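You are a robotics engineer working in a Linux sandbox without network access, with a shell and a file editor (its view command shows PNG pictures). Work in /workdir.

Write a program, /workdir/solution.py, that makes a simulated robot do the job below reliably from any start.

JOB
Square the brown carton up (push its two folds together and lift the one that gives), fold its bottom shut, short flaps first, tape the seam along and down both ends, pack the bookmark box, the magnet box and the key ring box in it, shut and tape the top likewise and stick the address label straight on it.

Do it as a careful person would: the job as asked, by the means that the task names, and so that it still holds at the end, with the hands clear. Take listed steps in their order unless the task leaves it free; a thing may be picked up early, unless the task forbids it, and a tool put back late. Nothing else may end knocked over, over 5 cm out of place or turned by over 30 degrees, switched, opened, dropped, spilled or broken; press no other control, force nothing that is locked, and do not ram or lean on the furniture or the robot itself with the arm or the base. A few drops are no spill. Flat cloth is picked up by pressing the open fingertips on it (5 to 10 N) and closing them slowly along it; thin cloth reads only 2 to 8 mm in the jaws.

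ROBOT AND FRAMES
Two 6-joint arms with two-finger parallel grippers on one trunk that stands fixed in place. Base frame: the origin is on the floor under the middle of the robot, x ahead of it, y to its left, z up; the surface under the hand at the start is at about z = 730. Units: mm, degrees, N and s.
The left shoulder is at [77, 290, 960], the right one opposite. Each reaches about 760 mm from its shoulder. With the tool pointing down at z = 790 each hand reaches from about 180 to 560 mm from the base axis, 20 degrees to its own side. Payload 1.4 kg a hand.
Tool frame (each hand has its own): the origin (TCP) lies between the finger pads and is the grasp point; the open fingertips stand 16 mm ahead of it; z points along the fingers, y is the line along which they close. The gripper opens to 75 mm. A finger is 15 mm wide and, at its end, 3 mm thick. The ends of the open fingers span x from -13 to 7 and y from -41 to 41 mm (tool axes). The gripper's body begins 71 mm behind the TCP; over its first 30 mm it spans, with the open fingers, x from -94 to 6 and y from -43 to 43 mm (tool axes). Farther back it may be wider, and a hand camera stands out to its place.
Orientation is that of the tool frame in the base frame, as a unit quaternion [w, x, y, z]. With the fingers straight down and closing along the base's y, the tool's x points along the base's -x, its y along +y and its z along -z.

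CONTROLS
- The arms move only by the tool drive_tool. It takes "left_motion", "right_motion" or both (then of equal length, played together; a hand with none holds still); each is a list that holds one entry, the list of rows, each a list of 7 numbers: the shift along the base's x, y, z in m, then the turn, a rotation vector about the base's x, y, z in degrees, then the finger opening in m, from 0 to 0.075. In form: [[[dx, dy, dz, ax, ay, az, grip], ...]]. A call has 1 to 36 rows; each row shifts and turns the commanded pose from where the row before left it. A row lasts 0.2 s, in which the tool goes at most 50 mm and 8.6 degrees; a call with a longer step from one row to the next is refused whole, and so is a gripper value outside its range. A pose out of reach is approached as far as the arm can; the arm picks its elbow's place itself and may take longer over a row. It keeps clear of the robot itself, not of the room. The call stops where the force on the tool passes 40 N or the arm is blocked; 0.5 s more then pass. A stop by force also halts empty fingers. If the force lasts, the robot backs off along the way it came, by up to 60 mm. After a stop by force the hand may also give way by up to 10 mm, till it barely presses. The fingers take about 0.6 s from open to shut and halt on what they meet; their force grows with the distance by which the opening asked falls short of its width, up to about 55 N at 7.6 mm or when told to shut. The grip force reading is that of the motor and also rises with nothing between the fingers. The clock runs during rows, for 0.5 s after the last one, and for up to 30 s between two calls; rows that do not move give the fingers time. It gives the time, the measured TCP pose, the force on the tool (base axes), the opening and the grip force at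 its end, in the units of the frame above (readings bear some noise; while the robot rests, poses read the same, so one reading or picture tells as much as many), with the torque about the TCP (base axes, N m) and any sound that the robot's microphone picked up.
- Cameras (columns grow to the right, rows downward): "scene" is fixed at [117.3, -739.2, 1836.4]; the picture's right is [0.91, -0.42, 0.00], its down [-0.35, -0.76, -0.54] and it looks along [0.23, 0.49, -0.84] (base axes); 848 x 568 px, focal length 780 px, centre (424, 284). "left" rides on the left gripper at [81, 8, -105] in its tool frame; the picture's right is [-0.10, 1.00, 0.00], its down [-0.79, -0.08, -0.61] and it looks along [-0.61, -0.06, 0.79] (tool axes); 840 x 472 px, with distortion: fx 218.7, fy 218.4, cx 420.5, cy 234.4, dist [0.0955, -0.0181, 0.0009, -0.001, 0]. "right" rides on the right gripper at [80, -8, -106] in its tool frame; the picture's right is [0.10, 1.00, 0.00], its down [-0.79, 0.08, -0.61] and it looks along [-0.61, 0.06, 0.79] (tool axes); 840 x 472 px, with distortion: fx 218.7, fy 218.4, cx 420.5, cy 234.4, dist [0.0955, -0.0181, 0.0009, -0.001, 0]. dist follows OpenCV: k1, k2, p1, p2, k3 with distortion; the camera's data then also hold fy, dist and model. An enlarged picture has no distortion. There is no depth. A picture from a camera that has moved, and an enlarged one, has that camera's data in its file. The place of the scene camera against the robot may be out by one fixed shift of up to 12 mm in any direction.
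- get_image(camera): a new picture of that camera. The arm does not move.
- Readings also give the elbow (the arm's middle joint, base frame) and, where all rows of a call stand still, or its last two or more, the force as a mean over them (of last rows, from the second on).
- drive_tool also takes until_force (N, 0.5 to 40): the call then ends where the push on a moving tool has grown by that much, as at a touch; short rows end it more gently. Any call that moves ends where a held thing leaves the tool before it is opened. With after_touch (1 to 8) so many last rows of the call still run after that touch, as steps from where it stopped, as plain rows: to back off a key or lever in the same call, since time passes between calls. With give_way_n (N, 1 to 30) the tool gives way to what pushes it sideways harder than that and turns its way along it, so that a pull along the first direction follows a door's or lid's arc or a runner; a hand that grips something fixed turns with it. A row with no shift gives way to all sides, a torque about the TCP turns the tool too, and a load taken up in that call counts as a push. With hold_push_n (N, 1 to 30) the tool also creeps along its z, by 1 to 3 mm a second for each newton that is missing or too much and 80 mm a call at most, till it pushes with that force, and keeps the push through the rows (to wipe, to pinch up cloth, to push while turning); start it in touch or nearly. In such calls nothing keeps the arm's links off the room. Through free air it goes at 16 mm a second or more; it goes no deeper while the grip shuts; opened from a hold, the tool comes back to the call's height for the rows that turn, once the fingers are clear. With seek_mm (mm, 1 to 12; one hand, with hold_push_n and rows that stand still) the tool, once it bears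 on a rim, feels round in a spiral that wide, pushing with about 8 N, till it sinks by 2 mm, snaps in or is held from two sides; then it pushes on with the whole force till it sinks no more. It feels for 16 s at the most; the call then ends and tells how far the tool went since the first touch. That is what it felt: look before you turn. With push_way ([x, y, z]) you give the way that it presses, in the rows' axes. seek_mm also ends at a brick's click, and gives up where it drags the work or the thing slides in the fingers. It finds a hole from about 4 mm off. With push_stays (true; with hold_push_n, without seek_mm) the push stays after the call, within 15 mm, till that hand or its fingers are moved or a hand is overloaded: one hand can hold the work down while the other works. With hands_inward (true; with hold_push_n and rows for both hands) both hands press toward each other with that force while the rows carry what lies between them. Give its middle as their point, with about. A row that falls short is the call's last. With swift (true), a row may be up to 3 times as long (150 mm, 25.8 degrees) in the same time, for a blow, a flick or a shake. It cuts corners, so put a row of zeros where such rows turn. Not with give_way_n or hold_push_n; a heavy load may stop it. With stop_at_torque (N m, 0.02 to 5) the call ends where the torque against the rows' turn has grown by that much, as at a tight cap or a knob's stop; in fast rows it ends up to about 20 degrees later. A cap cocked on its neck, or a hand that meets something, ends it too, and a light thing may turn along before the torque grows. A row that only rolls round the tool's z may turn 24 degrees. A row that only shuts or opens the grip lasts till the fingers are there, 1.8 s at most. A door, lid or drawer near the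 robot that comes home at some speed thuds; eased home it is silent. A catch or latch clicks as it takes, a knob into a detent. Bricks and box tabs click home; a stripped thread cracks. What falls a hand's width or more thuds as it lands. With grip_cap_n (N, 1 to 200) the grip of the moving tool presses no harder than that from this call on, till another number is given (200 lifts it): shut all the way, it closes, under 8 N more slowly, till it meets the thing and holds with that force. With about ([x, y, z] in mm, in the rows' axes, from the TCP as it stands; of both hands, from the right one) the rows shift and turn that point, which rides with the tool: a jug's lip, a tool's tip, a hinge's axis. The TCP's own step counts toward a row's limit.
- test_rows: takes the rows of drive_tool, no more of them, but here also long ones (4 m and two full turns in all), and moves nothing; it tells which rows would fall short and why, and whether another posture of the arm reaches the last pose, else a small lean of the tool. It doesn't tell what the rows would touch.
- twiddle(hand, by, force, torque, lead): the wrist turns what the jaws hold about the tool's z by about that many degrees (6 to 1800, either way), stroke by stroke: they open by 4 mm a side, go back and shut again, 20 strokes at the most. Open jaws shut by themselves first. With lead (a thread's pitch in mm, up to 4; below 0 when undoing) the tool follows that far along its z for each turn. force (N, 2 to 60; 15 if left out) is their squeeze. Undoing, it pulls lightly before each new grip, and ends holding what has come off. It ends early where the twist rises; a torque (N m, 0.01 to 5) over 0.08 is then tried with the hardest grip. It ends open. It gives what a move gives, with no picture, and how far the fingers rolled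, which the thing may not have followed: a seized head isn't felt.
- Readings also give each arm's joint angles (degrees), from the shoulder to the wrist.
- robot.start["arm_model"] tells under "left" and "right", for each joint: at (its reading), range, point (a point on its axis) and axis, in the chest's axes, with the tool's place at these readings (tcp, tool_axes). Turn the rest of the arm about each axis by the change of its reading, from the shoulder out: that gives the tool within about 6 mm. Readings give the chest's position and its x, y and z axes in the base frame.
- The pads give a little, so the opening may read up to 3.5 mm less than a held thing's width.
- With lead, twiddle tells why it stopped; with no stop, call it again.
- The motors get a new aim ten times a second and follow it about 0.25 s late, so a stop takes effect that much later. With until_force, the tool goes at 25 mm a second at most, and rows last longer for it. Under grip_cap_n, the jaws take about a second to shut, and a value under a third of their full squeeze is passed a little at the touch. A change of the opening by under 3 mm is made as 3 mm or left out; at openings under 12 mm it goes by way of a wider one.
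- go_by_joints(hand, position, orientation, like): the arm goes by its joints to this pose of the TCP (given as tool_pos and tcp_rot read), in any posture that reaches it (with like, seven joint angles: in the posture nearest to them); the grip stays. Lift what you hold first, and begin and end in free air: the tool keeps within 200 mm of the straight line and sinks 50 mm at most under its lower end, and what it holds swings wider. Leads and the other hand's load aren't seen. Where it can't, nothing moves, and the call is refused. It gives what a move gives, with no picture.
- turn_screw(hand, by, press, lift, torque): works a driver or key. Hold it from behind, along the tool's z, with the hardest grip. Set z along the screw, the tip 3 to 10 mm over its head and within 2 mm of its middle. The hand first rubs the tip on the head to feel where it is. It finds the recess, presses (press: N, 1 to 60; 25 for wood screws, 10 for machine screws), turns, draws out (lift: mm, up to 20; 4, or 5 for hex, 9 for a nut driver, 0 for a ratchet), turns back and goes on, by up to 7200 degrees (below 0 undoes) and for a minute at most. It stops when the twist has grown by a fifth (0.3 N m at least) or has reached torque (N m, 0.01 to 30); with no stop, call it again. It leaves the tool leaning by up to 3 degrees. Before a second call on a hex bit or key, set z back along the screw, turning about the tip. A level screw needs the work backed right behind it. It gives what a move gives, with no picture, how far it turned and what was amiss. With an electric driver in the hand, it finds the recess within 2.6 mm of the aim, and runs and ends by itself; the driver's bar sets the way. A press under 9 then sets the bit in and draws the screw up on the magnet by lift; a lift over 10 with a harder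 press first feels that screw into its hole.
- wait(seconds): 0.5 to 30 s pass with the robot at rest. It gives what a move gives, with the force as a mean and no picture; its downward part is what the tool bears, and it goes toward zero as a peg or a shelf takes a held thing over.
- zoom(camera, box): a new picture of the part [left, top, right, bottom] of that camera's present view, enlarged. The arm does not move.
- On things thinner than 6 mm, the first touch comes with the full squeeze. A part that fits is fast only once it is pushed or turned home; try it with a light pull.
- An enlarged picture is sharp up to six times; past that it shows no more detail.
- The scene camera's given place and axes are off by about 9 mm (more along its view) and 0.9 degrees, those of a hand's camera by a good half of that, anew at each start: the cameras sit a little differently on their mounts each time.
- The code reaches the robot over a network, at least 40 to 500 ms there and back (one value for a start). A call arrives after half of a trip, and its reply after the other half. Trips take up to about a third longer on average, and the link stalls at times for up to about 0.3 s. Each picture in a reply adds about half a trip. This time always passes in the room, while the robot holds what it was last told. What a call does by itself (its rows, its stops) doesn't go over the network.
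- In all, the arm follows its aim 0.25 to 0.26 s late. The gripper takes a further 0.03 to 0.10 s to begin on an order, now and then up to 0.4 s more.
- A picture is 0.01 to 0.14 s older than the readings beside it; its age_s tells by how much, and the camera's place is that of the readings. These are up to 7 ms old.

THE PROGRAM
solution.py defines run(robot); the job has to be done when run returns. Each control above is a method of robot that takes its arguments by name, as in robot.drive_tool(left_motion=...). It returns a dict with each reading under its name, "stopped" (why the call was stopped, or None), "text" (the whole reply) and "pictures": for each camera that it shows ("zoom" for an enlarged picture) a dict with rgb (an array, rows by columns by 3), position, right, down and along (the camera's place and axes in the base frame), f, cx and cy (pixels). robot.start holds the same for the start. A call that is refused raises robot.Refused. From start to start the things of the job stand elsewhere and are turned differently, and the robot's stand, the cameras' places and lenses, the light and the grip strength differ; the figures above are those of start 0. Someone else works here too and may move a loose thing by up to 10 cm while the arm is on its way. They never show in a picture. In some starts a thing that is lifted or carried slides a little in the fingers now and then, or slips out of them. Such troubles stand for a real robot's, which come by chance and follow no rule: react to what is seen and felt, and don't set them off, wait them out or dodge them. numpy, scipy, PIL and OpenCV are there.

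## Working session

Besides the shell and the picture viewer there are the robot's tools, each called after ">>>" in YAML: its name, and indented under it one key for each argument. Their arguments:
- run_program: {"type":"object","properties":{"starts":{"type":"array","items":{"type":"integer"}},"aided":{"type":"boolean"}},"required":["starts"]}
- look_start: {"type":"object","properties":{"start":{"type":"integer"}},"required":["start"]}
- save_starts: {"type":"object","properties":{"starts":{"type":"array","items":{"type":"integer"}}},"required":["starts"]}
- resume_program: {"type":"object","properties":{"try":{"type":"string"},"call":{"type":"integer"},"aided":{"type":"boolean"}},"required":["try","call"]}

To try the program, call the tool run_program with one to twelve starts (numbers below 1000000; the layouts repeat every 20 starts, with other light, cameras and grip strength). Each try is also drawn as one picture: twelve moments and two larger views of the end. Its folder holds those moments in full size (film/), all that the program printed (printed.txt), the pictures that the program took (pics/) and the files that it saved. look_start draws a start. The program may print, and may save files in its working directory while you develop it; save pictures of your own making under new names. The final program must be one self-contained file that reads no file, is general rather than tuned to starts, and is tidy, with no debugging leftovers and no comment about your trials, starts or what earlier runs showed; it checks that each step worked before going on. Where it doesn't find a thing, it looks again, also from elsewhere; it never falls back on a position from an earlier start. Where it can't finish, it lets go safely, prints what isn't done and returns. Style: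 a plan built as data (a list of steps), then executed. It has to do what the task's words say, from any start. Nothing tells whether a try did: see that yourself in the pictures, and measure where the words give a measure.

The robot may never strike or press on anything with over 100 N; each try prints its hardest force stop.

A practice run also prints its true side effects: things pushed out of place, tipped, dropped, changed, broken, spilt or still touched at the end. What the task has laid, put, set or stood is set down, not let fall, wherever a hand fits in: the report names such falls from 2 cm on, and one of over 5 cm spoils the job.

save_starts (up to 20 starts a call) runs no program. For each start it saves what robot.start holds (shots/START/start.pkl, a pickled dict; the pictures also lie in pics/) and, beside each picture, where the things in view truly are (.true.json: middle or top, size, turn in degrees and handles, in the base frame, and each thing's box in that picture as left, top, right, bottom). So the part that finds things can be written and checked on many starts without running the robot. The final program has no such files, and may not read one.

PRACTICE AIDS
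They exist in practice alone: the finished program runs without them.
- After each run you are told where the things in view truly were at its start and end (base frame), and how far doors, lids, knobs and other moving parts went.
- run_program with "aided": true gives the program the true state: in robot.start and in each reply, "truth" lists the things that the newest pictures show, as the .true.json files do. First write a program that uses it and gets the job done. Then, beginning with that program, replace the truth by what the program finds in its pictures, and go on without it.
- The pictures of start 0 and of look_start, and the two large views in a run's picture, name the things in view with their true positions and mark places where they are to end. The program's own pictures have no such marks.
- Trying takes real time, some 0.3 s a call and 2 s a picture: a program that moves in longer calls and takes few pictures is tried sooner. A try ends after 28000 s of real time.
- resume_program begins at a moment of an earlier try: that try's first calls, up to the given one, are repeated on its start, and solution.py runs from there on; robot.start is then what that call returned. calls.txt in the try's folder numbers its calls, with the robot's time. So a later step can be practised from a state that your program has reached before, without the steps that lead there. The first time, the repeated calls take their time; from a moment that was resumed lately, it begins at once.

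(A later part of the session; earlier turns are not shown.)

```bash
cd /workdir/dev; cat off.py q2.py; cat hook.py | head -150; ls ../runs/088_start2 | head -20
```

```text
"""offline access to the final modules and to recorded runs"""
import sys,os,glob,types,json,pickle
os.makedirs('/tmp/off',exist_ok=True); os.chdir('/tmp/off')
_src=''.join(open(f).read() for f in sorted(glob.glob('/workdir/fin/[a-z]_*.py')))+open('/workdir/dev/hook.py').read()
mod=types.ModuleType('solution'); sys.modules['solution']=mod; exec(compile(_src,'/tmp/off/solution.py','exec'),mod.__dict__); open('/tmp/off/solution.py','w').write(_src)
globals().update({k:v for k,v in mod.__dict__.items() if not k.startswith('__')})
mod.Fixed=namedtuple('Fixed','solids'); mod.SPY[:]=[None]; mod._log=sys.stdout
def rundir(r): return sorted(glob.glob(f'/workdir/runs/{r}' if '_' in r else f'/workdir/runs/{r}*'))[0] if r else sorted(glob.glob('/workdir/runs/*'),key=os.path.getmtime)[-1]
def obj(r,name): return undump(open(glob.glob(f'{rundir(r)}/{name}*')[0],'rb').read())
def metas(r):
    f=open(rundir(r)+'/views.pkl','rb'); o=[]
    while True:
        try: o.append(pickle.load(f))
        except EOFError: return o
def views_of(r,rig=None,pick=None):
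    fs=[f for f in sorted(glob.glob(rundir(r)+'/pics/*.png'),key=lambda f:int(os.path.basename(f).split('_')[0])) if not os.path.basename(f).startswith('000')]
    M=metas(r); o=[]; fs=fs[len(fs)-M[-1]['number']:] if len(fs)>M[-1]['number'] and False else fs
    for k,m in enumerate(M):
        if pick is not None and k not in pick and k-len(M) not in pick: continue
        v=View.__new__(View); v.__dict__.update(m); v.file=fs[m['number']-1]; assert v.hand in v.file,(v.file,v.hand); v.rgb=cv2.imread(v.file)[...,::-1].copy()
        if rig: v.place(rig)
        o.append(v)
    return o
def save(im,n='a'): cv2.imwrite(f'/workdir/w/{n}.png',np.ascontiguousarray(im[...,::-1]))
def tile(ims,cols):
    ims=list(ims)+[np.zeros_like(ims[0])]*(-len(ims)%cols); return np.vstack([np.hstack(ims[i:i+cols]) for i in range(0,len(ims),cols)])
def true_things(s):
    T={}
    for f in glob.glob(f'/workdir/shots/{s%20}/pics/*.true.json'):
        for t in json.load(open(f))['things']: T[t['name']]=t
    return T

def shots(run,pics):
    """the views with these picture numbers, placed"""
    job=undump(open(sorted(glob.glob(rundir(run)+'/state*'))[0],'rb').read())
    return views_of(run,job.rig,[k for k,m in enumerate(metas(run)) if m['number'] in pics])
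def drawn(v,things,col=(255,0,0),im=None):
    im=v.rgb.copy() if im is None else im
    for t in things:
        for a,b in t.edges():
            P=np.linspace(t.at(*a),t.at(*b),8); px=v.pixels(P)
            if (((P-v.centre)@v.rotation)[:,2]>5).all(): cv2.polylines(im,[np.round(px*8).astype('i4')],False,col,1,cv2.LINE_AA,3)
    return im
from off import *
M=metas('088_start7'); idx=[k for k,m in enumerate(M) if m['number'] in (48,49,50,51)]
V=views_of('088_start7',None,idx); save(tile([cv2.resize(v.rgb,None,fx=.75,fy=.75) for v in V],2))
for v in V[1::2]:
    print({n:(t['centre'],t.get('now')) for n,t in v.truth.items() if 'wall' in n or n=='brown carton'})


# ======================= DEV HOOKS =======================
import pickle, time, base64, zlib, traceback, copy, builtins, sys, types
np.set_printoptions(precision=1, suppress=True, linewidth=200)
_log = open('log.txt', 'w')
def log(*a): builtins.print(*a, file=_log, flush=True)
class Spy:
    def __init__(s, rb):
        s.rb, s.start, s.Refused, s.n, s.truth, s.r, s.pics = rb, rb.start, rb.Refused, 0, {}, rb.start, 0
        s.note(rb.start)
    def note(s, r):
        for t in r.get('truth', []): s.truth[t['name'].replace('brown carton ', '')] = t
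    def __getattr__(s, name):
        def call(**k):
            r = getattr(s.rb, name)(**k); s.n += 1; s.note(r)
            if name in ('get_image', 'zoom'): s.pics += 1; return r
            s.r = r
            extra = [(l if 'out of reach' in l else l.split(';')[0][:110]) for l in r['text'].split('\n') if l and not l.startswith(('left_', 'right_', 'time_s', 'chest', 'left joints', 'right joints'))]
            f = sys._getframe(1); names = []
            while f:
                if f.f_code.co_name not in ('send', '<lambda>', 'run', '<module>', 'follow') and 'solution' in f.f_code.co_filename: names.append(f'{f.f_code.co_name}:{f.f_lineno}' if f.f_code.co_name not in ('move', 'travel', 'grip', 'settle', 'feel_down') else f.f_code.co_name[0])
                f = f.f_back
            hs = [h for h in HANDS if h + '_motion' in k]
            def true(h):
                q = vec(*r[h + '_joint angles'])[[0, 1, 3, 4, 5, 6]]; p, R = RIG[0][h].pose(q + RIG[0][h].model.error(q)); return p + R @ TIP
            def lag(h):
                if norm(r[h + '_contact_force']) < 7: return ''
                return ' d' + str(np.round(RIG[0][h].sent[0] + 1000 * np.sum(k[h + '_motion'][0], 0)[:3] - r[h + '_tool_pos']).astype(int).tolist())
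            log(f'#{s.n}', '/'.join([n for n in names if len(n) > 1][:1] + [n for n in names if len(n) == 1][-1:]), *[f'{h[0].upper()}{true(h).round().astype(int).tolist()} F{np.round(r[h + "_contact_force"]).astype(int).tolist()} g{r[h + "_finger_gap"]:.0f}{lag(h)}'.replace(', ', ',') for h in hs], s.state(), *(['>>'] + extra if extra else []))
            return r
        return call
    def state(s):
        T = s.truth; f = lambda n: (f'{T[n]["now"]:.0f}' if n in T else '?')
        o = (f'c{np.round(s.carton()[0]).astype(int).tolist()}'.replace(', ', ',') + ' w' + f('left wall') if 'left wall' in T else '') + ''.join(' ' + e[0] + ':' + ','.join(f(f'{a} {e} flap') for a in ('left', 'right', 'front', 'back')) for e in ('bottom', 'top') if 'left wall' in T)
        o = o.replace('-0,', '0,').replace('-0 ', '0 ')
        if o == getattr(s, 'last', None): return ''
        s.last = o; return o
    def carton(s):
        T = s.truth
        if 'right wall' in T: return ((vec(*T['left wall']['centre']) + T['right wall']['centre']) / 2,)
        return (vec(*T['left wall']['centre']),)
RIG = []; SPY = []; _views = open('views.pkl', 'wb')
_rig_init, _view_init = Rig.__init__, View.__init__
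def _ri(self, robot): _rig_init(self, robot); RIG[:] = [self]
def _vi(self, rig, hand):
    _view_init(self, rig, hand); self.number = SPY[0].pics
    pickle.dump(dict({k: v for k, v in self.__dict__.items() if k not in ('rgb', 'free_range')}, truth=dict(SPY[0].truth), call=SPY[0].n), _views); _views.flush()
Rig.__init__, View.__init__ = _ri, _vi
class Pk(pickle.Pickler):
    def persistent_id(s, o):
        if isinstance(o, Spy): return 'robot'
        if isinstance(o, View): return 'view'
        if o is _Job: return 'class _Job'
        if isinstance(o, type) and globals().get(o.__name__) is o and o.__module__ not in ('builtins', 'numpy'): return 'class ' + o.__name__
class Un(pickle.Unpickler):
    def persistent_load(s, i): return SPY[0] if i == 'robot' else None if i == 'view' else globals()[i[6:]]
def dump(o, name):
    with open(name, 'wb') as f: Pk(f).dump(o)
def undump(b):
    import io
    return Un(io.BytesIO(b)).load()
def upgrade(job):
    for k, v in dict(holding=False, loads={}, lost=set(), last_seen=None).items(): job.__dict__.setdefault(k, v)
    return job
_sight = Job.sight_load
def _sl(self, hand, cameras, *more):
    arm = self.rig[hand]; a = arm.cargo; name = self.loads[hand].name
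    if not globals().get('DRY'): dump(self, f'load{SPY[0].pics + len(cameras):03d}.pkl')
    try: _sight(self, hand, cameras, *more)
    finally:
        b = arm.cargo; p = GUN_ROLLER if name == GUN else vec(0, 0, 0); T = SPY[0].truth if SPY[0] else {}
        log(f'  load {name.split()[0]} p{SPY[0] and SPY[0].pics} shift{(b.at(*p) - a.at(*p)).round(1).tolist()} turn{turn_of(a.rotation.T @ b.rotation).round(1).tolist()}', truth_error(name, b.carried(arm.here()), T))
Job.sight_load = _sl
def spy(robot): SPY[:] = [Spy(robot)]; return SPY[0]
_accept = Job.accept
def truth_error(name, thing, T):
    try:
        if name == CARTON:
            W = np.array([T[n + ' wall']['centre'] for n in ('left', 'right', 'back') if n + ' wall' in T], float)
            M = np.array([thing.at(*thing.wall(s)[0]) for s in SIDES]); E = M[cdist(W, M).argmin(1)] - W
            return f'err{E.mean(0).round().astype(int).tolist()}~{np.abs(E - E.mean(0)).max():.0f} sh{thing.shear:.0f} fl{np.round(thing.flaps).astype(int).tolist()}'
        t = T[{GUN: 'teal tape gun', FEEDER: 'address label'}.get(name, name)]
        return f'err{(thing.centre - t["centre"]).round().astype(int).tolist()} {wrap(thing.yaw - t["yaw"], 0, 90):.1f}'
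    except Exception as e: return '?'
def _acc(self, name, fit, *a):
    ok = _accept(self, name, fit, *a); t = fit.thing
    log(f'  see {name.split()[0]} p{SPY[0].pics} m{fit.match:.2f}/{fit.seen} {t.centre.round().astype(int).tolist()} y{t.yaw:.0f} {truth_error(name, t, SPY[0].truth)}'.replace(', ', ','), '' if ok else 'REJECTED')
    if not globals().get('DRY'): dump(dict(name=name, fit=fit, things=self.things, pics=SPY[0].pics, models={h: self.rig[h].model for h in HANDS}), f'fit{SPY[0].pics:03d}.pkl') if SPY[0].pics > 25 or RESUME else None
    return ok
Job.accept = _acc
RESUME = globals().get('RESUME'); STOP = globals().get('STOP', 999); TRIES = globals().get('DEV_TRIES', TRIES)
def print(*a): log('PRINT', *a)
_attempt, _run, _Job = attempt, run, Job
def attempt(job, step):
    if job.rig.heard: log('HEARD', *job.rig.heard); job.rig.heard.clear()
    k = [id(s) for s in PLAN].index(id(step)); first = RESUME[0] if RESUME else 0
    if k < first or k > STOP: return True
    t = time.process_time(); log(f'== {k} {step.words}')
    try: ok = _attempt(job, step)
    except Exception: log(traceback.format_exc()[-900:]); raise
    log(f'== {k} {"done" if ok else "FAILED"} call {SPY[0].n + (RESUME[2] if RESUME else 0)} cpu {time.process_time() - t:.0f}')
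    if ok: dump(job, f'state{k + 1:02d}_{SPY[0].n + (RESUME[2] if RESUME else 0)}.pkl')
    return ok
def run(robot):
    global Job
    robot = spy(robot)
    if RESUME:
        job = undump(zlib.decompress(base64.b64decode(RESUME[1]))); RIG[:] = [job.rig]; Job = lambda robot: job; upgrade(job)
        if globals().get('PATCH'): PATCH(job)
    _run(robot)
calls.txt
film
film.png
fit026.pkl
fit027.pkl
fit028.pkl
fit029.pkl
fit030.pkl
fit031.pkl
fit032.pkl
fit034.pkl
fit036.pkl
fit038.pkl
fit039.pkl
fit041.pkl
fit043.pkl
fit045.pkl
fit046.pkl
fit047.pkl
fit048.pkl
```

```bash
cd /workdir/dev; cat > q3.py <<'E'
from off import *
r='088_start2'
ims=[]
for p in (137,144,146,147):
    F=obj(r,f'fit{p}'); job=obj(r,'state21')
    v=views_of(r,job.rig,[k for k,m in enumerate(metas(r)) if m['number']==p])[0]
    c=F['fit'].thing.folded(far=90,near=90,left=90,right=90)
    ims.append(v.rgb)
save(tile(ims,2))
E
python3 q3.py
```

```text
(no output)
```

View /workdir/w/a.png

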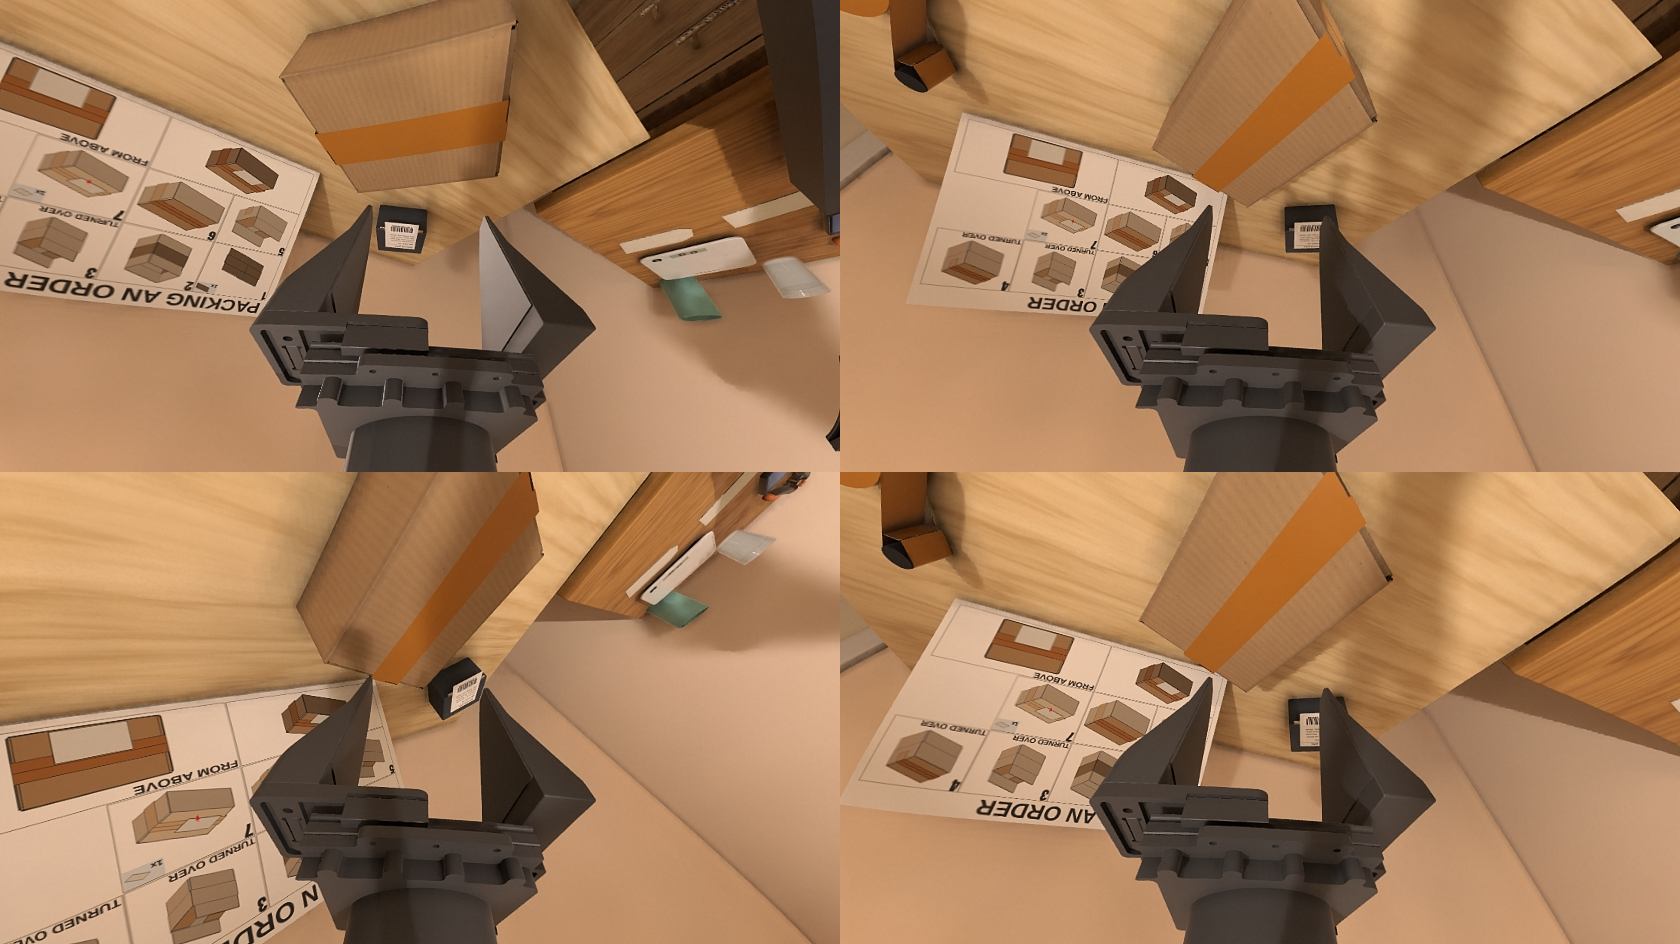

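```bash
cd /workdir/runs; for d in $(ls -d 0[2-8]*_start* | tail -150); do f=$d/log.txt; [ -f $f ] || f=$d/printed.txt; m=$(grep -o ' w[0-9]\+ ' $f 2>/dev/null | tr -d ' w' | sort -n | tail -1); [ -n "$m" ] && [ "$m" -gt 118 ] && echo -n "$d:$m "; done; echo; cd ../dev; W=170 ./T 088_start7 3 | tail -22; W=170 ./T 088_start7 5 | head -24
```

```text
023_start7:135 025_start7:135 031_start7:135 079_start3:126 081_start2:130 081_start7:123 082_start3:130 082_start7:123 085_start2:120 085_start7:119 086_start2:132 086_start7:124 087_start12:120 087_start2:127 087_start6:128 087_start7:120 088_start2:121 088_start6:127 088_start7:123 
#155 brace/m L[448,31,729] F[-1,0,4] g0 
#156 push_folds/m R[457,-329,757] F[2,-4,0] g26 c[456,-156,747] w9 b:0,0,0,1
#157 push_folds/m R[459,-322,787] F[1,-6,1] g26 c[458,-152,762] w20 b:0,0,0,1
#158 push_folds/m R[459,-307,816] F[0,-6,1] g26 c[458,-144,776] w32 b:0,0,0,1
#159 push_folds/m R[459,-285,843] F[-1,-6,3] g26 c[458,-134,790] w45 b:0,0,0,1
#160 push_folds/m R[457,-261,864] F[0,-6,3] g26 c[457,-122,800] w57 b:0,0,0,1
#161 push_folds/m R[456,-231,881] F[0,-5,3] g27 c[456,-104,810] w71 b:0,0,0,1
#162 push_folds/m R[454,-197,889] F[1,-2,3] g26 c[455,-85,814] w85 b:0,0,0,1
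#163 push_folds/m R[454,-198,885] F[0,-3,16] g26 d[-3,-14,-21] c[455,-86,814] w85 b:0,0,0,1
#164 push_folds/m L[448,42,733] F[2,0,-1] g0 
#165 push_folds/m L[430,151,897] F[2,0,0] g0 c[455,-85,814] w85 b:0,0,0,1
#166 push_folds/m R[452,-164,884] F[1,0,14] g27 d[-1,-18,-20] c[454,-66,812] w99 b:0,0,0,1
#167 push_folds/m R[451,-133,880] F[0,1,1] g26 c[454,-46,810] w109 b:0,0,0,1 t:0,0,0,0 >>  4: the held thing left the tool
#168 push_folds/m R[452,-136,877] F[0,2,12] g26 d[-1,-16,-18] 
#169 push_folds/m R[450,-112,864] F[0,2,8] g26 d[0,-14,-16] c[452,-32,803] w120 b:0,0,0,1
#170 push_folds/m R[450,-163,863] F[0,2,2] g26 c[453,-87,800] w123 b:0,0,0,1
#171 push_folds/m R[450,-198,877] F[-2,2,8] g26 d[1,-12,-10] c[453,-104,809] w110 b:0,0,0,1
#172 push_folds/m R[451,-222,883] F[0,4,12] g26 d[2,-17,-17] c[454,-116,812] w101 b:0,0,0,1
#173 push_folds/m R[453,-280,882] F[-3,-3,11] g26 d[3,-10,-13] c[455,-148,812] w78 b:0,0,0,1
#174 push_folds/m L[428,151,938] F[1,1,-1] g0 R[457,-295,922] F[1,-1,0] g26 c[456,-164,807] w66 b:0,0,0,1
  see carton p41 m0.88/1168 [454,-168,809] y3 err[-2,-3,2]~3 sh70 fl[0,0,0,0] 
== 3 done call 178 cpu 3
== 5 set it square
  see carton p45 m0.80/2336 [388,-92,861] y34 err[1,-6,0]~1 sh68 fl[-9,-1,1,1] 
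#199 carry/m L[321,2,952] F[0,1,0] g75 R[445,-188,950] F[-2,0,0] g75 
#200 carry/g L[321,2,951] F[0,-2,1] g2 R[446,-187,950] F[0,1,2] g2 c[390,-90,861] w68 b:0,0,0,1
#201 carry/m L[369,33,954] F[1,-2,1] g2 R[379,-191,958] F[-1,0,-2] g2 c[376,-76,867] w89 b:2,-2,-1,-1
#202 carry/m L[371,34,951] F[0,-1,6] g2 R[383,-192,954] F[1,0,-1] g2 c[382,-77,864] w88 b:1,-2,-1,-1
#203 carry/g L[371,34,952] F[0,0,0] g70 R[377,-193,950] F[0,1,0] g70 c[377,-78,861] w86 b:1,-1,-1,-1
#204 carry/m L[352,32,1007] F[0,-2,1] g75 R[353,-189,1006] F[1,-1,-1] g75 
  see carton p47 m0.81/2144 [374,-79,861] y3 err[-3,0,0]~3 sh87 fl[-2,0,1,0] 
== 5 done call 206 cpu 2
```

```bash
cd /workdir/runs; cat > /tmp/sh.py <<'E'
import re,glob,os
for d in sorted(glob.glob('/workdir/runs/0[78][0-9]_start*')):
    f=d+'/log.txt'
    if not os.path.exists(f): continue
    L=open(f).read().split('\n'); st=None; o={}
    for l in L:
        m=re.match(r'== (\d+) (?!done|FAILED)',l)
        if m: st=int(m.group(1))
        m=re.search(r' w(\d+)',l)
        if m and l.startswith('#'):
            b=re.search(r'b:(\S+)',l)
            o.setdefault(st,[]).append((int(m.group(1)),b.group(1) if b else ''))
    if 6 in o or 5 in o: print(os.path.basename(d),'max3',max([w for w,_ in o.get(3,[(0,0)])]),'end3',o.get(3,[(0,0)])[-1][0],'| 5:',[w for w,_ in o.get(5,[])][:8],'| 6:',[f"{w}/{b.split(',')[0]},{b.split(',')[1] if ',' in b else ''}" for w,b in o.get(6,[])][:4])
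E
python3 /tmp/sh.py; cd ../dev; W=170 ./T 023_start7 2>/dev/null | grep -n 'w1[0-9][0-9]' | head; grep -h 'w1[0-9][0-9]' ../runs/031_start7/printed.txt ../runs/031_start7/log.txt 2>/dev/null | cut -c1-200 | head -20
```

```text
079_start3 max3 126 end3 62 | 5: [68, 70, 90, 89, 85, 84, 90, 89] | 6: ['88/130,132', '87/67,68']
081_start2 max3 130 end3 71 | 5: [71] | 6: []
081_start7 max3 123 end3 64 | 5: [68] | 6: []
082_start3 max3 130 end3 62 | 5: [68, 91, 90, 88] | 6: ['88/132,132', '87/68,68']
082_start7 max3 123 end3 65 | 5: [67, 67, 91, 90, 86, 86, 90, 90] | 6: ['88/131,132', '87/68,68']
085_start2 max3 120 end3 56 | 5: [63, 63, 91, 90, 81, 81, 91, 90] | 6: ['88/131,133', '88/68,69']
085_start7 max3 119 end3 59 | 5: [65, 65, 90, 90, 83, 83, 90, 90] | 6: ['7/20,12', '27/10,1', '31/10,1', '38/10,1']
086_start2 max3 132 end3 72 | 5: [68, 70, 91, 90, 88] | 6: ['88/0,0', '87/29,33', '88/133,133', '87/69,69']
086_start7 max3 124 end3 68 | 5: [67, 67, 91, 90, 89] | 6: ['89/30,31', '89/131,136', '88/68,70']
087_start12 max3 120 end3 64 | 5: [65, 91, 90, 87] | 6: ['49/12,9', '55/1,1', '55/1,1', '59/-1,-1']
087_start2 max3 127 end3 67 | 5: [72, 92, 91, 89] | 6: ['89/1,0', '88/31,29', '88/132,134', '88/69,70']
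087_start6 max3 128 end3 65 | 5: [66, 90, 90, 87] | 6: ['49/12,9', '52/1,1', '52/1,1']
087_start7 max3 120 end3 63 | 5: [66, 91, 91, 89] | 6: ['88/29,31', '88/131,133', '88/68,71']
088_start2 max3 121 end3 64 | 5: [64, 87, 86, 84, 84, 87, 86, 85] | 6: ['85/32,32', '88/131,130', '88/68,67']
088_start6 max3 127 end3 66 | 5: [71, 88, 87, 84] | 6: ['42/3,4', '58/1,1', '58/0,0', '88/2,-2']
088_start7 max3 123 end3 66 | 5: [68, 89, 88, 86] | 6: ['42/4,4', '58/2,1', '58/0,-1', '88/2,-2']
#7 shear120 t=98 L[407.6  19.5 975.3] F[-3.4 -0.1 -1. ] g2 R[ 332.9 -187.8  973.9] F[ 1.5  1.6 -0.9] g2 in[379.0, -127.0, 913.0] y-109 w120 b:-1,2,0,2 t:?,0,0,0
#8 shear150 t=99 L[421.1  13.3 974.2] F[-9.1  2.4 -1.3] g3 R[ 315.3 -175.3  976.6] F[ 7.4  0.2 -0.9] g3 in[374.0, -141.0, 914.0] y-117 w135 b:4,3,-1,-2 t:?,0,0,0
```

```bash
cd /workdir/runs; for r in 023 025 031; do echo $r; grep -h -A7 'w135' ${r}_start7/printed.txt | cut -c1-190 | head -12; done; ls ../dev | tr '\n' ' '
```

```text
023
025
031
G L S T Z a1.py a2.py a3.py an.py ba.py ba2.py ba3.py ba4.py bld c1.py c10.py c11.py c2.py c3.py c4.py c5.py c6.py c7.py c8.py c9.py cam.py dry dry2 dry3.py e1.py e2.py e3.py e4.py ed.py g1.py g10.py g11.py g12.py g13.py g14.py g15.py g16.py g2.py g3.py g4.py g5.py g6.py g7.py g8.py g9.py h1.py hdr.py hook.py k1.py k10.py k11.py k12.py k13.py k14.py k2.py k3.py k4.py k5.py k6.py k7.py k8.py k9.py kin.py lay.py lib.py mk mont.py off.py op.py p1.py p2.py p3.py p4.py p5.py p6.py q1.py q2.py q3.py s1.py st.py t1.py t10.py t11.py t12.py t13.py t14.py t15.py t16.py t17.py t18.py t19.py t2.py t20.py t21.py t22.py t23.py t24.py t25.py t26.py t27.py t28.py t29.py t3.py t30.py t31.py t32.py t33.py t34.py t4.py t5.py t6.py t7.py t8.py t9.py u.py why.py 
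```

```bash
cd /workdir/runs; for r in 023 025 031; do echo $r; cat ${r}_start7/log.txt ${r}_start7/printed.txt 2>/dev/null | grep -h -B2 -A6 ' w135' | cut -c1-190 | head -10; done
```

```text
023
#3 147 t=59 R[444.7 -60.  854.1] F[ 0.5 -9.5 23.4] g17 in[401.0, -47.0, 813.0] y-89 w135 b:1,-0,0,-0 t:0,-0,?,0
#4 held t=74 L[445.2 187.5 910.7] F[-0.6  0.3 -0.4] g0 R[444.4 -59.1 854.2] F[ 1.5 -6.1 22.4] g17 in[401.0, -45.0, 813.0] y-89 w135 b:1,-0,0,-0 t:0,-0,?,0
#5 back130 t=76 R[ 451.9 -104.4  864.9] F[ 1.5 -0.1 -0.6] g18 in[402.0, -45.0, 813.0] y-89 w121 b:1,-0,0,-0 t:0,-0,?,0
#6 back115 t=78 R[ 454.1 -140.3  884.7] F[-0.2  0.4  0.8] g18 in[402.0, -44.0, 813.0] y-89 w104 b:1,-0,0,-0 t:0,-0,?,0
#7 back100 t=80 R[ 456.5 -181.2  899.7] F[-0.9  0.5 -0.1] g18 in[402.0, -44.0, 813.0] y-89 w93 b:1,-0,0,-0 t:0,-0,?,0
#8 back90 t=82 R[ 457.5 -209.5  901.5] F[-1.3 -0.2 -0.2] g18 in[402.0, -44.0, 813.0] y-89 w93 b:1,-0,0,-0 t:0,-0,?,0
#9 back80 t=83 R[ 459.1 -236.   900. ] F[-2.9  1.3  0. ] g18 in[402.0, -44.0, 813.0] y-89 w93 b:1,-0,0,-0 t:0,-0,?,0
#10 back70 t=85 R[ 461.2 -262.2  893.7] F[-1.6  0.9  0.6] g18 in[402.0, -44.0, 813.0] y-89 w93 b:1,-0,0,-0 t:0,-0,?,0
025
#3 134 t=58 R[450.5 -88.3 858.7] F[-0.9 -1.1  3.8] g18 in[405.0, -75.0, 813.0] y-87 w135 b:0,-0,0,-0 t:0,-0,?,0
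#4 back120 t=60 R[ 452.9 -125.2  882.3] F[1.  1.6 0.4] g18 in[405.0, -80.0, 813.0] y-87 w121 b:0,-0,0,-0 t:0,-0,?,0
#5 back110 t=62 R[ 454.7 -150.9  894. ] F[-0.3  0.  -0.2] g18 in[405.0, -80.0, 813.0] y-87 w111 b:0,-0,0,-0 t:0,-0,?,0
#6 back100 t=64 R[ 456.9 -179.8  902.3] F[-0.8  0.4  1.5] g18 in[405.0, -80.0, 813.0] y-87 w100 b:0,-0,0,-0 t:0,-0,?,0
#7 back90 t=65 R[ 458.4 -207.6  903.6] F[-1.3  0.5 -0.1] g18 in[405.0, -80.0, 813.0] y-87 w90 b:0,-0,0,-0 t:0,-0,?,0
#8 off t=67 R[ 459.8 -241.2  915.6] F[-1.8 -0.3 -1.3] g18 in[405.0, -80.0, 813.0] y-87 w79 b:0,-0,0,-0 t:0,-0,?,0
#10 rest t=69 L[445.2 187.5 910.7] F[ 0.2  0.3 -0.5] g0 R[ 430.9 -335.5  979.2] F[ 0.2 -0.5  0.1] g40 in[405.0, -80.0, 813.0] y-87 w79 b:0,-0,0,-0 t:0,-0,?,0
031
#6 square t=96 L[371.6  29.9 975. ] F[-0.1 -1.2 -0.4] g2 R[ 366.9 -189.5  973.4] F[0.3 0.8 0.3] g2 in[381.0, -83.0, 913.0] y-91 w91 b:-0,2,0,2 t:?,0,0,0
#7 shear120 t=98 L[407.6  19.5 975.3] F[-3.4 -0.1 -1. ] g2 R[ 332.9 -187.8  973.9] F[ 1.5  1.6 -0.9] g2 in[379.0, -127.0, 913.0] y-109 w120 b:-1,2,0,2 t:?,0,0,0
#8 shear150 t=99 L[421.1  13.3 974.2] F[-9.1  2.4 -1.3] g3 R[ 315.3 -175.3  976.6] F[ 7.4  0.2 -0.9] g3 in[374.0, -141.0, 914.0] y-117 w135 b:4,3,-1,-2 t:?,0,0,0
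#10 back t=101 L[363.5  30.  971.1] F[ 1.3 -2.2  0.5] g2 R[ 375.3 -189.6  976.3] F[-1.6  0.5 -2.1] g2 in[380.0, -82.0, 913.0] y-87 w92 b:2,-0,-1,-2 t:0,0,0,0
#11 down t=102 L[364.   32.3 966.3] F[-0.5 -2.2  5.8] g2 R[ 376.8 -187.4  970.1] F[-1.5  1.7 -0.5] g2 in[382.0, -74.0, 908.0] y-86 w86 b:1,-0,-1,-2 t:0,0,-0,3
#13 free t=105 L[ 352.2   32.4 1019.9] F[-0.4  0.6 -1. ] g70 R[ 348.  -192.1 1019. ] F[ 0.4 -1.  -1.1] g70 in[381.0, -74.0, 906.0] y-86 w86 b:1,0,-1,-1 t:-0,0,-0,2
#15 x t=108 L[ 254.4  380.5 1041.4] F[ 0.3 -0.8  0.1] g70 R[ 167.3 -542.8 1017.4] F[ 0.6 -2.   0. ] g70 in[381.0, -74.0, 906.0] y-86 w86 b:1,0,-1,-1 t:-0,0,-0,2
```

```bash
cd /workdir/dev; sed -i "s/l.startswith(('left_', 'right_', 'time_s', 'chest',/l.startswith(('stops so far', 'left_', 'right_', 'time_s', 'chest',/" hook.py; W=230 ./T 088_start6 8 | sed 's/>> stops so far: [0-9]*, the hardest at [0-9]* N//' | tail -n +8 | head -50
```

```text
#433 pick_gun/g R[408,-652,742] F[1,-1,-1] g22 
#434 tape/m R[411,-655,835] F[-1,1,-5] g22 
#435 tape/t R[551,-287,1105] F[1,-1,-4] g22 
#436 tape/t R[550,-259,1118] F[1,0,-3] g22 
  load tape p107 shift[-0.2, -0.5, 1.0] turn[1.5, 1.2, -0.0] err[-5, -1, 3] -13.7
#440 roll/m R[531,-231,1060] F[1,-1,-4] g22 
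#441 roll/m R[527,-227,1048] F[1,-1,-3] g22 
#442 roll/m R[518,-213,1047] F[1,0,-4] g22 
#443 roll/m R[514,-209,1048] F[2,0,-3] g22 
#444 roll/m R[507,-202,1046] F[3,-2,-4] g22 c[395,-98,862] w88 b:90,90,90,90
#445 roll/m R[506,-200,1063] F[1,-2,-4] g22 c[394,-98,862] w88 b:90,90,90,90
#446 roll/m R[504,-199,1082] F[2,-2,-4] g22 c[394,-98,862] w88 b:90,90,90,90
#447 roll/m R[505,-200,1098] F[1,0,-3] g22 
#448 roll/m R[502,-195,1110] F[1,0,-6] g22 
#449 roll/m R[487,-178,1107] F[2,0,-4] g22 
#450 roll/m R[480,-181,1082] F[3,-3,-4] g22 c[394,-98,861] w88 b:90,90,90,90
#451 roll/m R[473,-168,1083] F[5,-4,-2] g22 c[393,-97,862] w88 b:90,90,90,90 t:0,0,-1,0 >> heard: rip
#452 roll/m R[462,-152,1089] F[6,-7,-3] g22 d[-19,29,5] c[390,-94,866] w88 b:90,90,90,90
#453 roll/m R[449,-133,1097] F[6,-9,-4] g23 d[-32,39,-1] c[386,-88,870] w88 b:90,90,90,90
#454 roll/m R[436,-116,1107] F[11,-13,-3] g24 d[-48,49,-8] c[381,-82,876] w88 b:90,90,90,90
#455 roll/m R[440,-129,1109] F[4,-3,-3] g22 c[380,-83,875] w88 b:90,90,90,90 t:0,0,0,-1 >> right hand out of reach, approached as far as the arm can: row 1 (row 1: the arm would meet the other arm; short by 6.0 mm and 2.0 degrees)
PRINT Trying to tape the bottom:  2: the force on the tool passed its limit at 43 N (the readings are from after the stop).
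#456 free_hands:2981  
#457 put_back/t R[404,-595,941] F[0,2,-5] g22 c[386,-88,870] w88 b:90,90,88,88 t:0,0,0,-1 >> heard: snap stops so far: 1, the hardest at 43 N
#458 put_back/t R[404,-637,809] F[-2,2,-4] g22  
#459 set_down/m R[404,-638,765] F[0,0,-4] g22  
#460 set_down/m R[404,-647,754] F[-2,2,-4] g22  
#461 set_down/m R[407,-646,750] F[-1,0,-2] g22  
#462 set_down/g R[403,-644,744] F[-1,2,1] g60  
#463 set_down/m R[402,-642,818] F[0,-1,-1] g60 c[386,-88,870] w88 b:90,90,88,87 t:0,0,0,-1 
#464 view_from/t R[385,-565,969] F[0,0,-1] g75 c[386,-88,870] w88 b:90,90,87,87 t:0,0,0,-1 
#465 view_from/t R[390,-580,969] F[-2,1,-1] g75  
  see tape p108 m0.74/1143 [427,-613,759] y36 err[-2,0,0] 1.5 REJECTED
  see tape p108 m0.74/1143 [427,-613,759] y36 err[-2,0,0] 1.5 REJECTED
#467 view_from/t R[448,-516,948] F[-2,1,0] g75 c[386,-88,870] w88 b:90,90,87,87 t:0,0,0,-0 
  see tape p109 m0.81/2304 [425,-613,759] y35 err[-4,0,0] -0.3 
#469 approach/t R[407,-644,837] F[1,0,1] g75  
#470 approach/t R[409,-643,831] F[2,-2,0] g75  
  see tape p110 m0.84/1008 [426,-615,759] y35 err[-3,-2,0] 0.4 
#472 pick_gun/m R[412,-647,792] F[0,1,0] g60  
#473 pick_gun/s R[411,-646,786] F[1,-1,0] g60  
#474 pick_gun/s R[413,-648,791] F[0,1,0] g60  
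#475 pick_gun/m R[413,-647,747] F[0,-1,0] g60  
#476 pick_gun/s R[412,-648,746] F[2,0,1] g60  
#477 pick_gun/s R[410,-645,742] F[1,-2,0] g60  
#478 pick_gun/g R[411,-645,741] F[0,-2,0] g22  
#479 tape/m R[413,-648,832] F[1,-1,-4] g22  
#480 tape/t R[556,-275,1112] F[2,-1,-3] g22 c[386,-90,870] w88 b:90,90,87,87 t:0,0,0,-0 
#481 tape/t R[553,-260,1117] F[2,0,-2] g22  
#482 tape/s R[552,-259,1122] F[2,0,-3] g22 c[386,-89,870] w88 b:90,90,87,87 t:0,0,0,-0 
```

```bash
cd /workdir/dev; sed -i 's/^\(.*\)$/\1/' T; cat T | head -20; W=200 ./T 088_start2 8 | sed 's/>> stops so far: [0-9]*, the hardest at [0-9]* N//' | sed -n '12,52p'; ls ../runs/088_start6/film; grep -n "^45[0-7]" ../runs/088_start6/calls.txt | cut -c1-200
```

```text
#!/bin/bash
# T RUN STEP [from] [to] : the log of one step
d=$(ls -d /workdir/runs/$1* | tail -1); awk -v s=$2 '$0 ~ "^== "s" "{p=1} p{print} $0 ~ "^== "s" (done|FAILED)"{exit}' $d/log.txt | grep -vE "${X:-(approach|park|view_from):[0-9]+/t [^>]*$|/s [^>]*$}" | sed -E "$( [ $2 -ge 17 ] && echo "s/ b:[-0-9,]+//" || echo "s/ t:[-0-9,]+\$//")" | sed -E 's/stopped in row//; s/ \((left|right) hand\)//; s/:[0-9]{3,4}\//\//' | sed -n "${3:-1},${4:-999}p" | cut -c1-${W:-150}
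#343 pick_gun/g R[428,-653,744] F[2,-3,4] g22  
#344 tape/m R[430,-654,836] F[-2,2,-4] g22  
#345 tape/t R[599,-238,1119] F[1,-1,-5] g22  
#346 tape/s R[602,-238,1122] F[0,-1,-3] g22  
  load tape p73 shift[-2.1, 3.4, 2.4] turn[1.0, 1.7, -1.2] err[-5, -5, 3] -8.9
#349 roll/m R[580,-208,1060] F[2,0,-4] g22  
#350 roll/m R[576,-207,1047] F[2,1,-3] g22  
#351 roll/m R[566,-195,1048] F[2,0,-3] g22  
#352 roll/m R[559,-192,1045] F[1,0,-4] g22  
#353 roll/m R[553,-185,1044] F[4,-2,-4] g22  >> heard: rip stops so far: 1, the hardest at 40 N
#354 roll/m R[552,-181,1062] F[2,-2,-5] g22  
#355 roll/m R[552,-183,1082] F[2,-3,-6] g22 d[-10,11,10]  
#356 roll/m R[550,-182,1097] F[0,1,-5] g22  
#357 roll/m R[546,-179,1108] F[0,-1,-5] g22  
#358 roll/m R[531,-162,1106] F[1,0,-4] g22  
#359 roll/m R[526,-167,1086] F[3,-1,-3] g22  
#360 roll/m R[516,-154,1088] F[5,-3,-2] g22 c[434,-89,861] w89 b:90,90,90,90 t:-1,0,-2,2 
#361 roll/m R[506,-141,1095] F[8,-7,-2] g22 d[-25,29,-1] c[434,-88,861] w89 b:90,90,90,90 t:-1,0,-3,2 >> heard: rip stops so far: 1, the hardest at 40 N
#362 roll/m R[453,-79,1103] F[2,-1,3] g22 c[433,-87,861] w89 b:90,90,90,90 t:-1,0,-2,3 >> heard: rip stops so far: 1, the hardest at 40 N
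#363 roll/m R[448,-79,1105] F[0,0,3] g22  >> heard: rip stops so far: 1, the hardest at 40 N
#364 roll/m R[439,-72,1105] F[1,-1,3] g22  >> heard: rip stops so far: 1, the hardest at 40 N
#365 lay_tape/m L[380,-33,916] F[-1,0,2] g40  
#366 lay_tape/m L[494,11,952] F[-2,-1,0] g0 c[430,-84,861] w89 b:90,90,90,90 t:-1,0,-2,2 
#367 roll/m R[401,-35,1103] F[1,0,5] g22 c[430,-85,861] w89 b:90,90,90,90 t:-1,0,-2,1 >> heard: rip stops so far: 1, the hardest at 40 N
#368 roll/m R[362,2,1094] F[0,0,1] g22 c[430,-86,861] w89 b:90,90,90,90 t:-1,0,-2,1 >> heard: rip stops so far: 1, the hardest at 40 N
#369 roll/m R[331,37,1081] F[0,-1,2] g22  >> heard: rip stops so far: 1, the hardest at 40 N
#370 roll/m R[300,67,1067] F[1,-1,2] g22  >> heard: rip stops so far: 1, the hardest at 40 N
#371 lay_tape/m L[489,-60,920] F[0,0,0] g0  
#372 lay_tape/m L[491,-59,909] F[0,-1,14] g0 d[-20,23,-39]  
#373 roll/m R[276,92,1071] F[0,-2,-4] g22  
#374 roll/m R[271,96,1038] F[0,0,-3] g22  
#375 roll/m R[276,92,1029] F[-2,2,-4] g22  
#376 roll/m R[285,78,1027] F[-3,3,-5] g22 c[442,-101,861] w89 b:90,90,90,90 t:-1,0,-2,1 >> heard: snap, rip stops so far: 1, the hardest at 40 N
#377 roll/m R[286,80,1041] F[-3,4,-5] g22 d[10,-17,11]  >> heard: rip stops so far: 1, the hardest at 40 N
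#378 roll/m R[285,79,1029] F[-3,3,-3] g22  >> heard: rip stops so far: 1, the hardest at 40 N
#379 roll/m R[286,80,1012] F[-4,3,-4] g22  >> heard: rip stops so far: 1, the hardest at 40 N
#380 roll/m R[274,91,1011] F[1,-1,-5] g22  
#381 lay_tape/m L[490,-60,986] F[0,-1,-1] g0  
#382 park/t L[204,503,1025] F[0,1,1] g75  
#383 roll/m R[271,97,1015] F[0,-1,-4] g22  
#384 roll/m R[275,91,1035] F[1,0,-4] g22  
00_0s.png
01_27s.png
02_74s.png
03_103s.png
04_180s.png
05_224s.png
06_311s.png
07_394s.png
08_550s.png
09_681s.png
10_890s.png
11_978s.png
450:450 860.5 s drive_tool
451:451 861.8 s drive_tool
452:452 863.4 s drive_tool
453:453 865.0 s drive_tool
454:454 866.5 s drive_tool
455:455 867.6 s drive_tool
456:456 869.4 s wait
457:457 877.4 s drive_tool
```

```bash
cd /workdir/dev; cat > q3.py <<'E'
from off import *
r='088_start2'
M=metas(r)
T=M[-1]['truth']
for k,t in T.items():
    if 'tape' in k or 'label' in k: print(k,{a:b for a,b in t.items() if a not in ('name','box')})
job=obj(r,'state21')
ims=[]
for p in (139,140,141,145,138,143):
    v=views_of(r,job.rig,[k for k,m in enumerate(M) if m['number']==p])[0]
    ims.append(v.rgb[:330,100:740])
save(tile(ims,2))
E
python3 q3.py; W=200 ./T 088_start2 19 | sed 's/>> stops so far: [0-9]*, the hardest at [0-9]* N//;s/stops so far.*//' | sed -n '20,52p'
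```

```text
PRINT address label {'centre': [671.0, 44.0, 805.0], 'size': [76.0, 114.0, 0.0], 'yaw': -61.0, 'tilt': 0, 'foot_top_z': [804.0, 806.0]}
PRINT teal tape gun {'centre': [466.0, -607.0, 759.0], 'size': [307.0, 125.0, 58.0], 'yaw': 36.0, 'tilt': 0, 'foot_top_z': [730.0, 788.0], 'handles': [[400.0, -675.0, 759.0]]}
PRINT label feeder {'centre': [694.0, 56.0, 767.0], 'size': [120.0, 118.0, 75.0], 'yaw': -61.0, 'tilt': 0, 'foot_top_z': [730.0, 805.0]}
#715 roll/m R[555,-202,965] F[1,0,-4] g22  
#716 roll/m R[544,-190,963] F[2,0,-4] g22  
#717 roll/m R[538,-187,963] F[1,1,-4] g22  
#718 roll/m R[533,-182,962] F[3,-3,-4] g22  >> heard: rip 
#719 roll/m R[533,-181,981] F[3,-2,-6] g22 d[-10,9,8]  
#720 roll/m R[534,-181,999] F[3,-1,-6] g22  
#721 roll/m R[533,-182,1012] F[2,-1,-3] g22  
#722 roll/m R[529,-175,1026] F[2,-1,-4] g22  
#723 roll/m R[510,-161,1024] F[2,0,-3] g22  
#724 roll/m R[506,-163,1009] F[3,-2,-1] g22  
#725 roll/m R[496,-148,1015] F[4,-3,-1] g22  >> heard: rip 
#726 roll/m R[465,-109,1021] F[1,0,4] g22  >> heard: rip 
#727 roll/m R[449,-99,1022] F[2,0,4] g22  >> heard: rip 
#728 roll/m R[434,-84,1023] F[1,-1,2] g22  >> heard: rip 
#729 roll/m R[418,-71,1022] F[0,-1,4] g22  >> heard: rip 
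#730 lay_tape/m L[366,-32,838] F[2,-1,1] g40  
#731 lay_tape/m L[469,12,876] F[-1,1,1] g0 c[415,-91,782] w89 t:90,90,90,90 
#732 roll/m R[379,-33,1019] F[0,0,5] g22  >> heard: rip 
#733 roll/m R[343,1,1011] F[1,0,4] g22  >> heard: rip 
#734 roll/m R[308,37,997] F[0,-2,2] g22  >> heard: rip, rip 
#735 roll/m R[280,65,984] F[0,-2,3] g22  >> heard: rip 
#736 lay_tape/m L[464,-58,844] F[0,0,1] g0  
#737 lay_tape/m L[464,-56,830] F[0,0,14] g0 d[-23,23,-35]  
#738 roll/m R[253,92,986] F[1,-2,-3] g22  
#739 roll/m R[252,94,952] F[1,0,-3] g22  
#740 roll/m R[256,89,949] F[0,1,-4] g22  
#741 roll/m R[262,81,946] F[-3,5,-4] g22 d[6,-20,8] c[418,-95,782] w89 t:90,90,90,90 >> heard: rip 
#742 roll/m R[260,80,959] F[-3,3,-7] g22 d[8,-19,10]  >> heard: rip 
#743 roll/m R[262,82,947] F[-4,3,-3] g22  >> heard: rip 
#744 roll/m R[261,81,930] F[-4,2,-3] g22  
#745 roll/m R[249,95,929] F[0,-2,-4] g22  
#746 lay_tape/m L[465,-60,907] F[1,-1,0] g0  
#747 park/t L[204,502,1024] F[0,0,0] g75  
```

View /workdir/w/a.png

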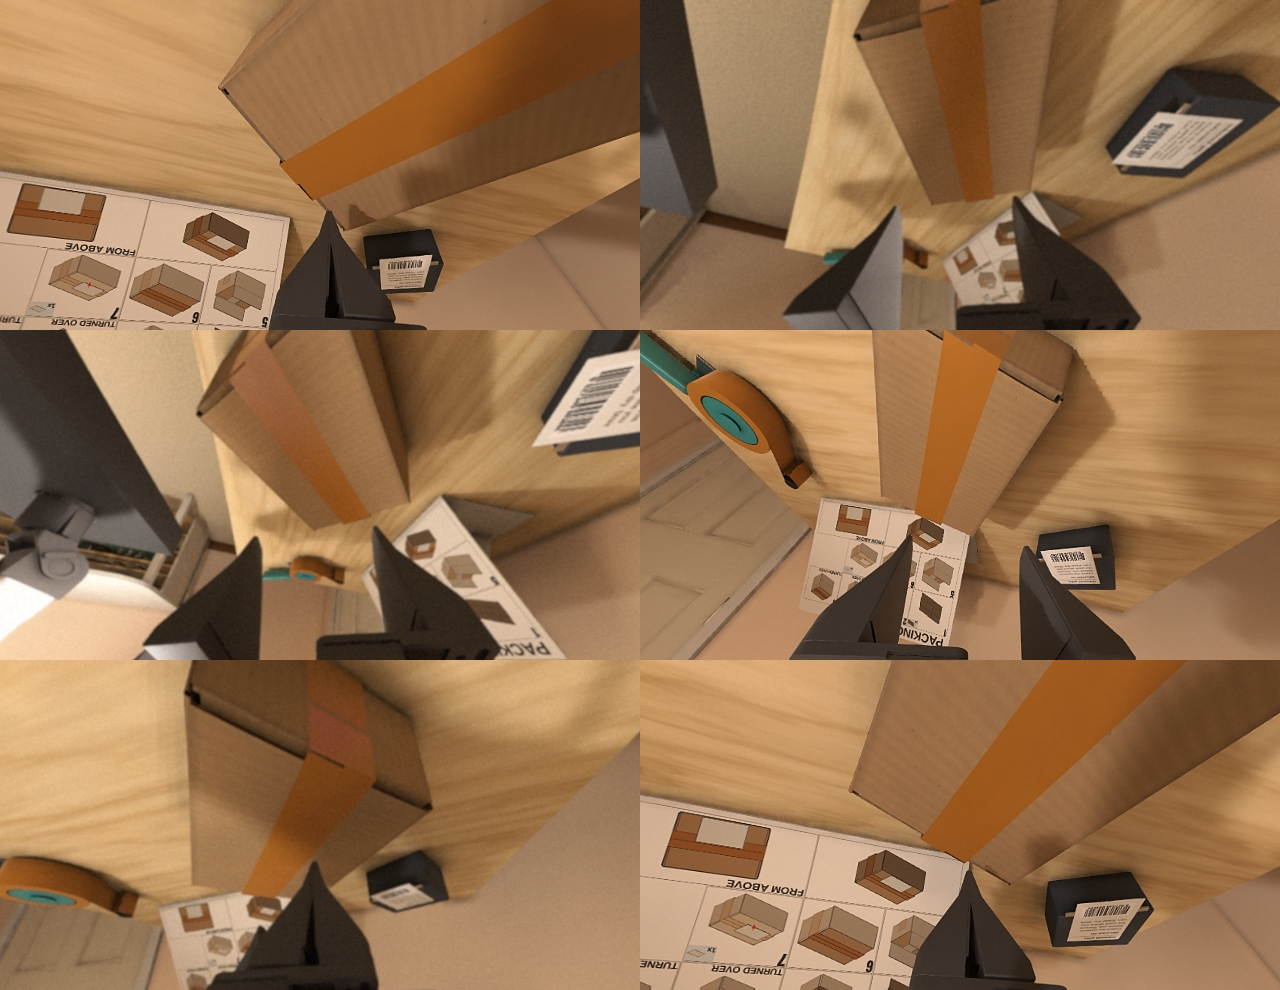

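```bash
cd /workdir/dev; sed -i "s/| sed -E 's\/stopped in row\/\/;/| sed -E 's\/(>> )?stops so far: [0-9]+, the hardest at [0-9]+ N\/\/; s\/stopped in row\/\/;/" T; ./T 088_start2 19 53 70; ./T 088_start2 8 52 70; ./T 088_start2 10 | grep see;  ./T 088_start2 11 | grep see; ./T 088_start2 12 | grep see
```

```text
#748 roll/m R[244,99,935] F[1,0,-5] g22  
#749 roll/m R[252,91,952] F[0,2,-4] g22  
#750 roll/m R[263,83,959] F[0,1,-5] g22  
#751 roll/m R[265,79,963] F[0,2,-4] g22  
#752 roll/m R[268,76,965] F[1,1,-3] g22  >> heard: snap 
#753 roll/m R[272,72,965] F[1,2,-4] g22  
#754 roll/m R[264,80,965] F[0,-2,-3] g22  
#755 roll/m R[259,87,967] F[1,-1,-4] g22  
#756 roll/m R[259,86,1048] F[1,0,-5] g22  
== 19 done call 756 cpu 1
#384 roll/m R[275,91,1035] F[1,0,-4] g22  
#385 roll/m R[286,83,1043] F[0,1,-5] g22  
#386 roll/m R[289,79,1045] F[0,1,-4] g22  
#387 roll/m R[292,75,1049] F[0,1,-4] g22  >> heard: snap 
#388 roll/m R[296,71,1050] F[1,1,-4] g22  
#389 roll/m R[287,78,1050] F[-1,-2,-5] g22  
#390 roll/m R[282,83,1046] F[-1,-2,-4] g22  
#391 roll/m R[283,86,1133] F[-1,-2,-5] g22  
== 8 done call 391 cpu 1
  see carton p75 m0.68/1696 [440,-105,861] y49 err[-1,-5,0]~3 sh87 fl[89,92,90,95] REJECTED
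  see carton p75 m0.76/1712 [442,-104,861] y50 err[0,-3,0]~2 sh91 fl[71,105,85,99] 
  see carton p77 m0.69/2832 [442,-104,861] y52 err[-1,-2,0]~3 sh91 fl[71,105,85,99] 
  see carton p79 m0.48/3296 [424,-54,861] y76 err[-35,5,0]~1 sh91 fl[71,105,85,99] REJECTED
  see carton p80 m0.43/1840 [404,-48,861] y78 err[-57,11,0]~4 sh91 fl[71,105,85,99] REJECTED
  see carton p80 m0.81/2144 [457,-63,861] y76 err[-2,-4,0]~1 sh89 fl[68,103,113,100] 
  see carton p82 m0.72/2720 [460,-62,861] y77 err[1,-4,0]~1 sh89 fl[68,103,113,100] 
  see carton p84 m0.49/2880 [396,-50,861] y77 err[-62,11,0]~1 sh91 fl[71,105,85,99] REJECTED
  see carton p85 m0.46/1712 [399,-48,861] y75 err[-59,12,0]~4 sh91 fl[71,105,85,99] REJECTED
  see carton p85 m0.82/2192 [456,-63,861] y77 err[-2,-2,0]~0 sh90 fl[68,109,82,102] 
  see carton p87 m0.72/2944 [459,-63,861] y78 err[1,-3,0]~1 sh90 fl[68,109,82,102] 
  see carton p89 m0.51/2960 [398,-49,861] y78 err[-61,10,0]~1 sh91 fl[71,105,85,99] REJECTED
  see carton p90 m0.45/1696 [396,-49,861] y76 err[-62,10,0]~5 sh91 fl[71,105,85,99] REJECTED
  see carton p90 m0.82/2192 [456,-63,861] y78 err[-2,-4,0]~1 sh90 fl[68,105,83,103] 
  see carton p92 m0.80/1200 [462,-63,861] y77 err[4,-4,0]~2 sh90 fl[68,105,83,103] 
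  see carton p93 m0.87/752 [415,-264,813] y-103 err[3,-3,0]~1 sh90 fl[0,0,0,4] 
  see carton p94 m0.86/1632 [413,-264,813] y-105 err[1,-3,0]~4 sh90 fl[2,0,0,4] 
  see carton p95 m0.96/2240 [395,-192,783] y15 err[-1,-4,1]~0 sh90 fl[1,0,1,0] 
```

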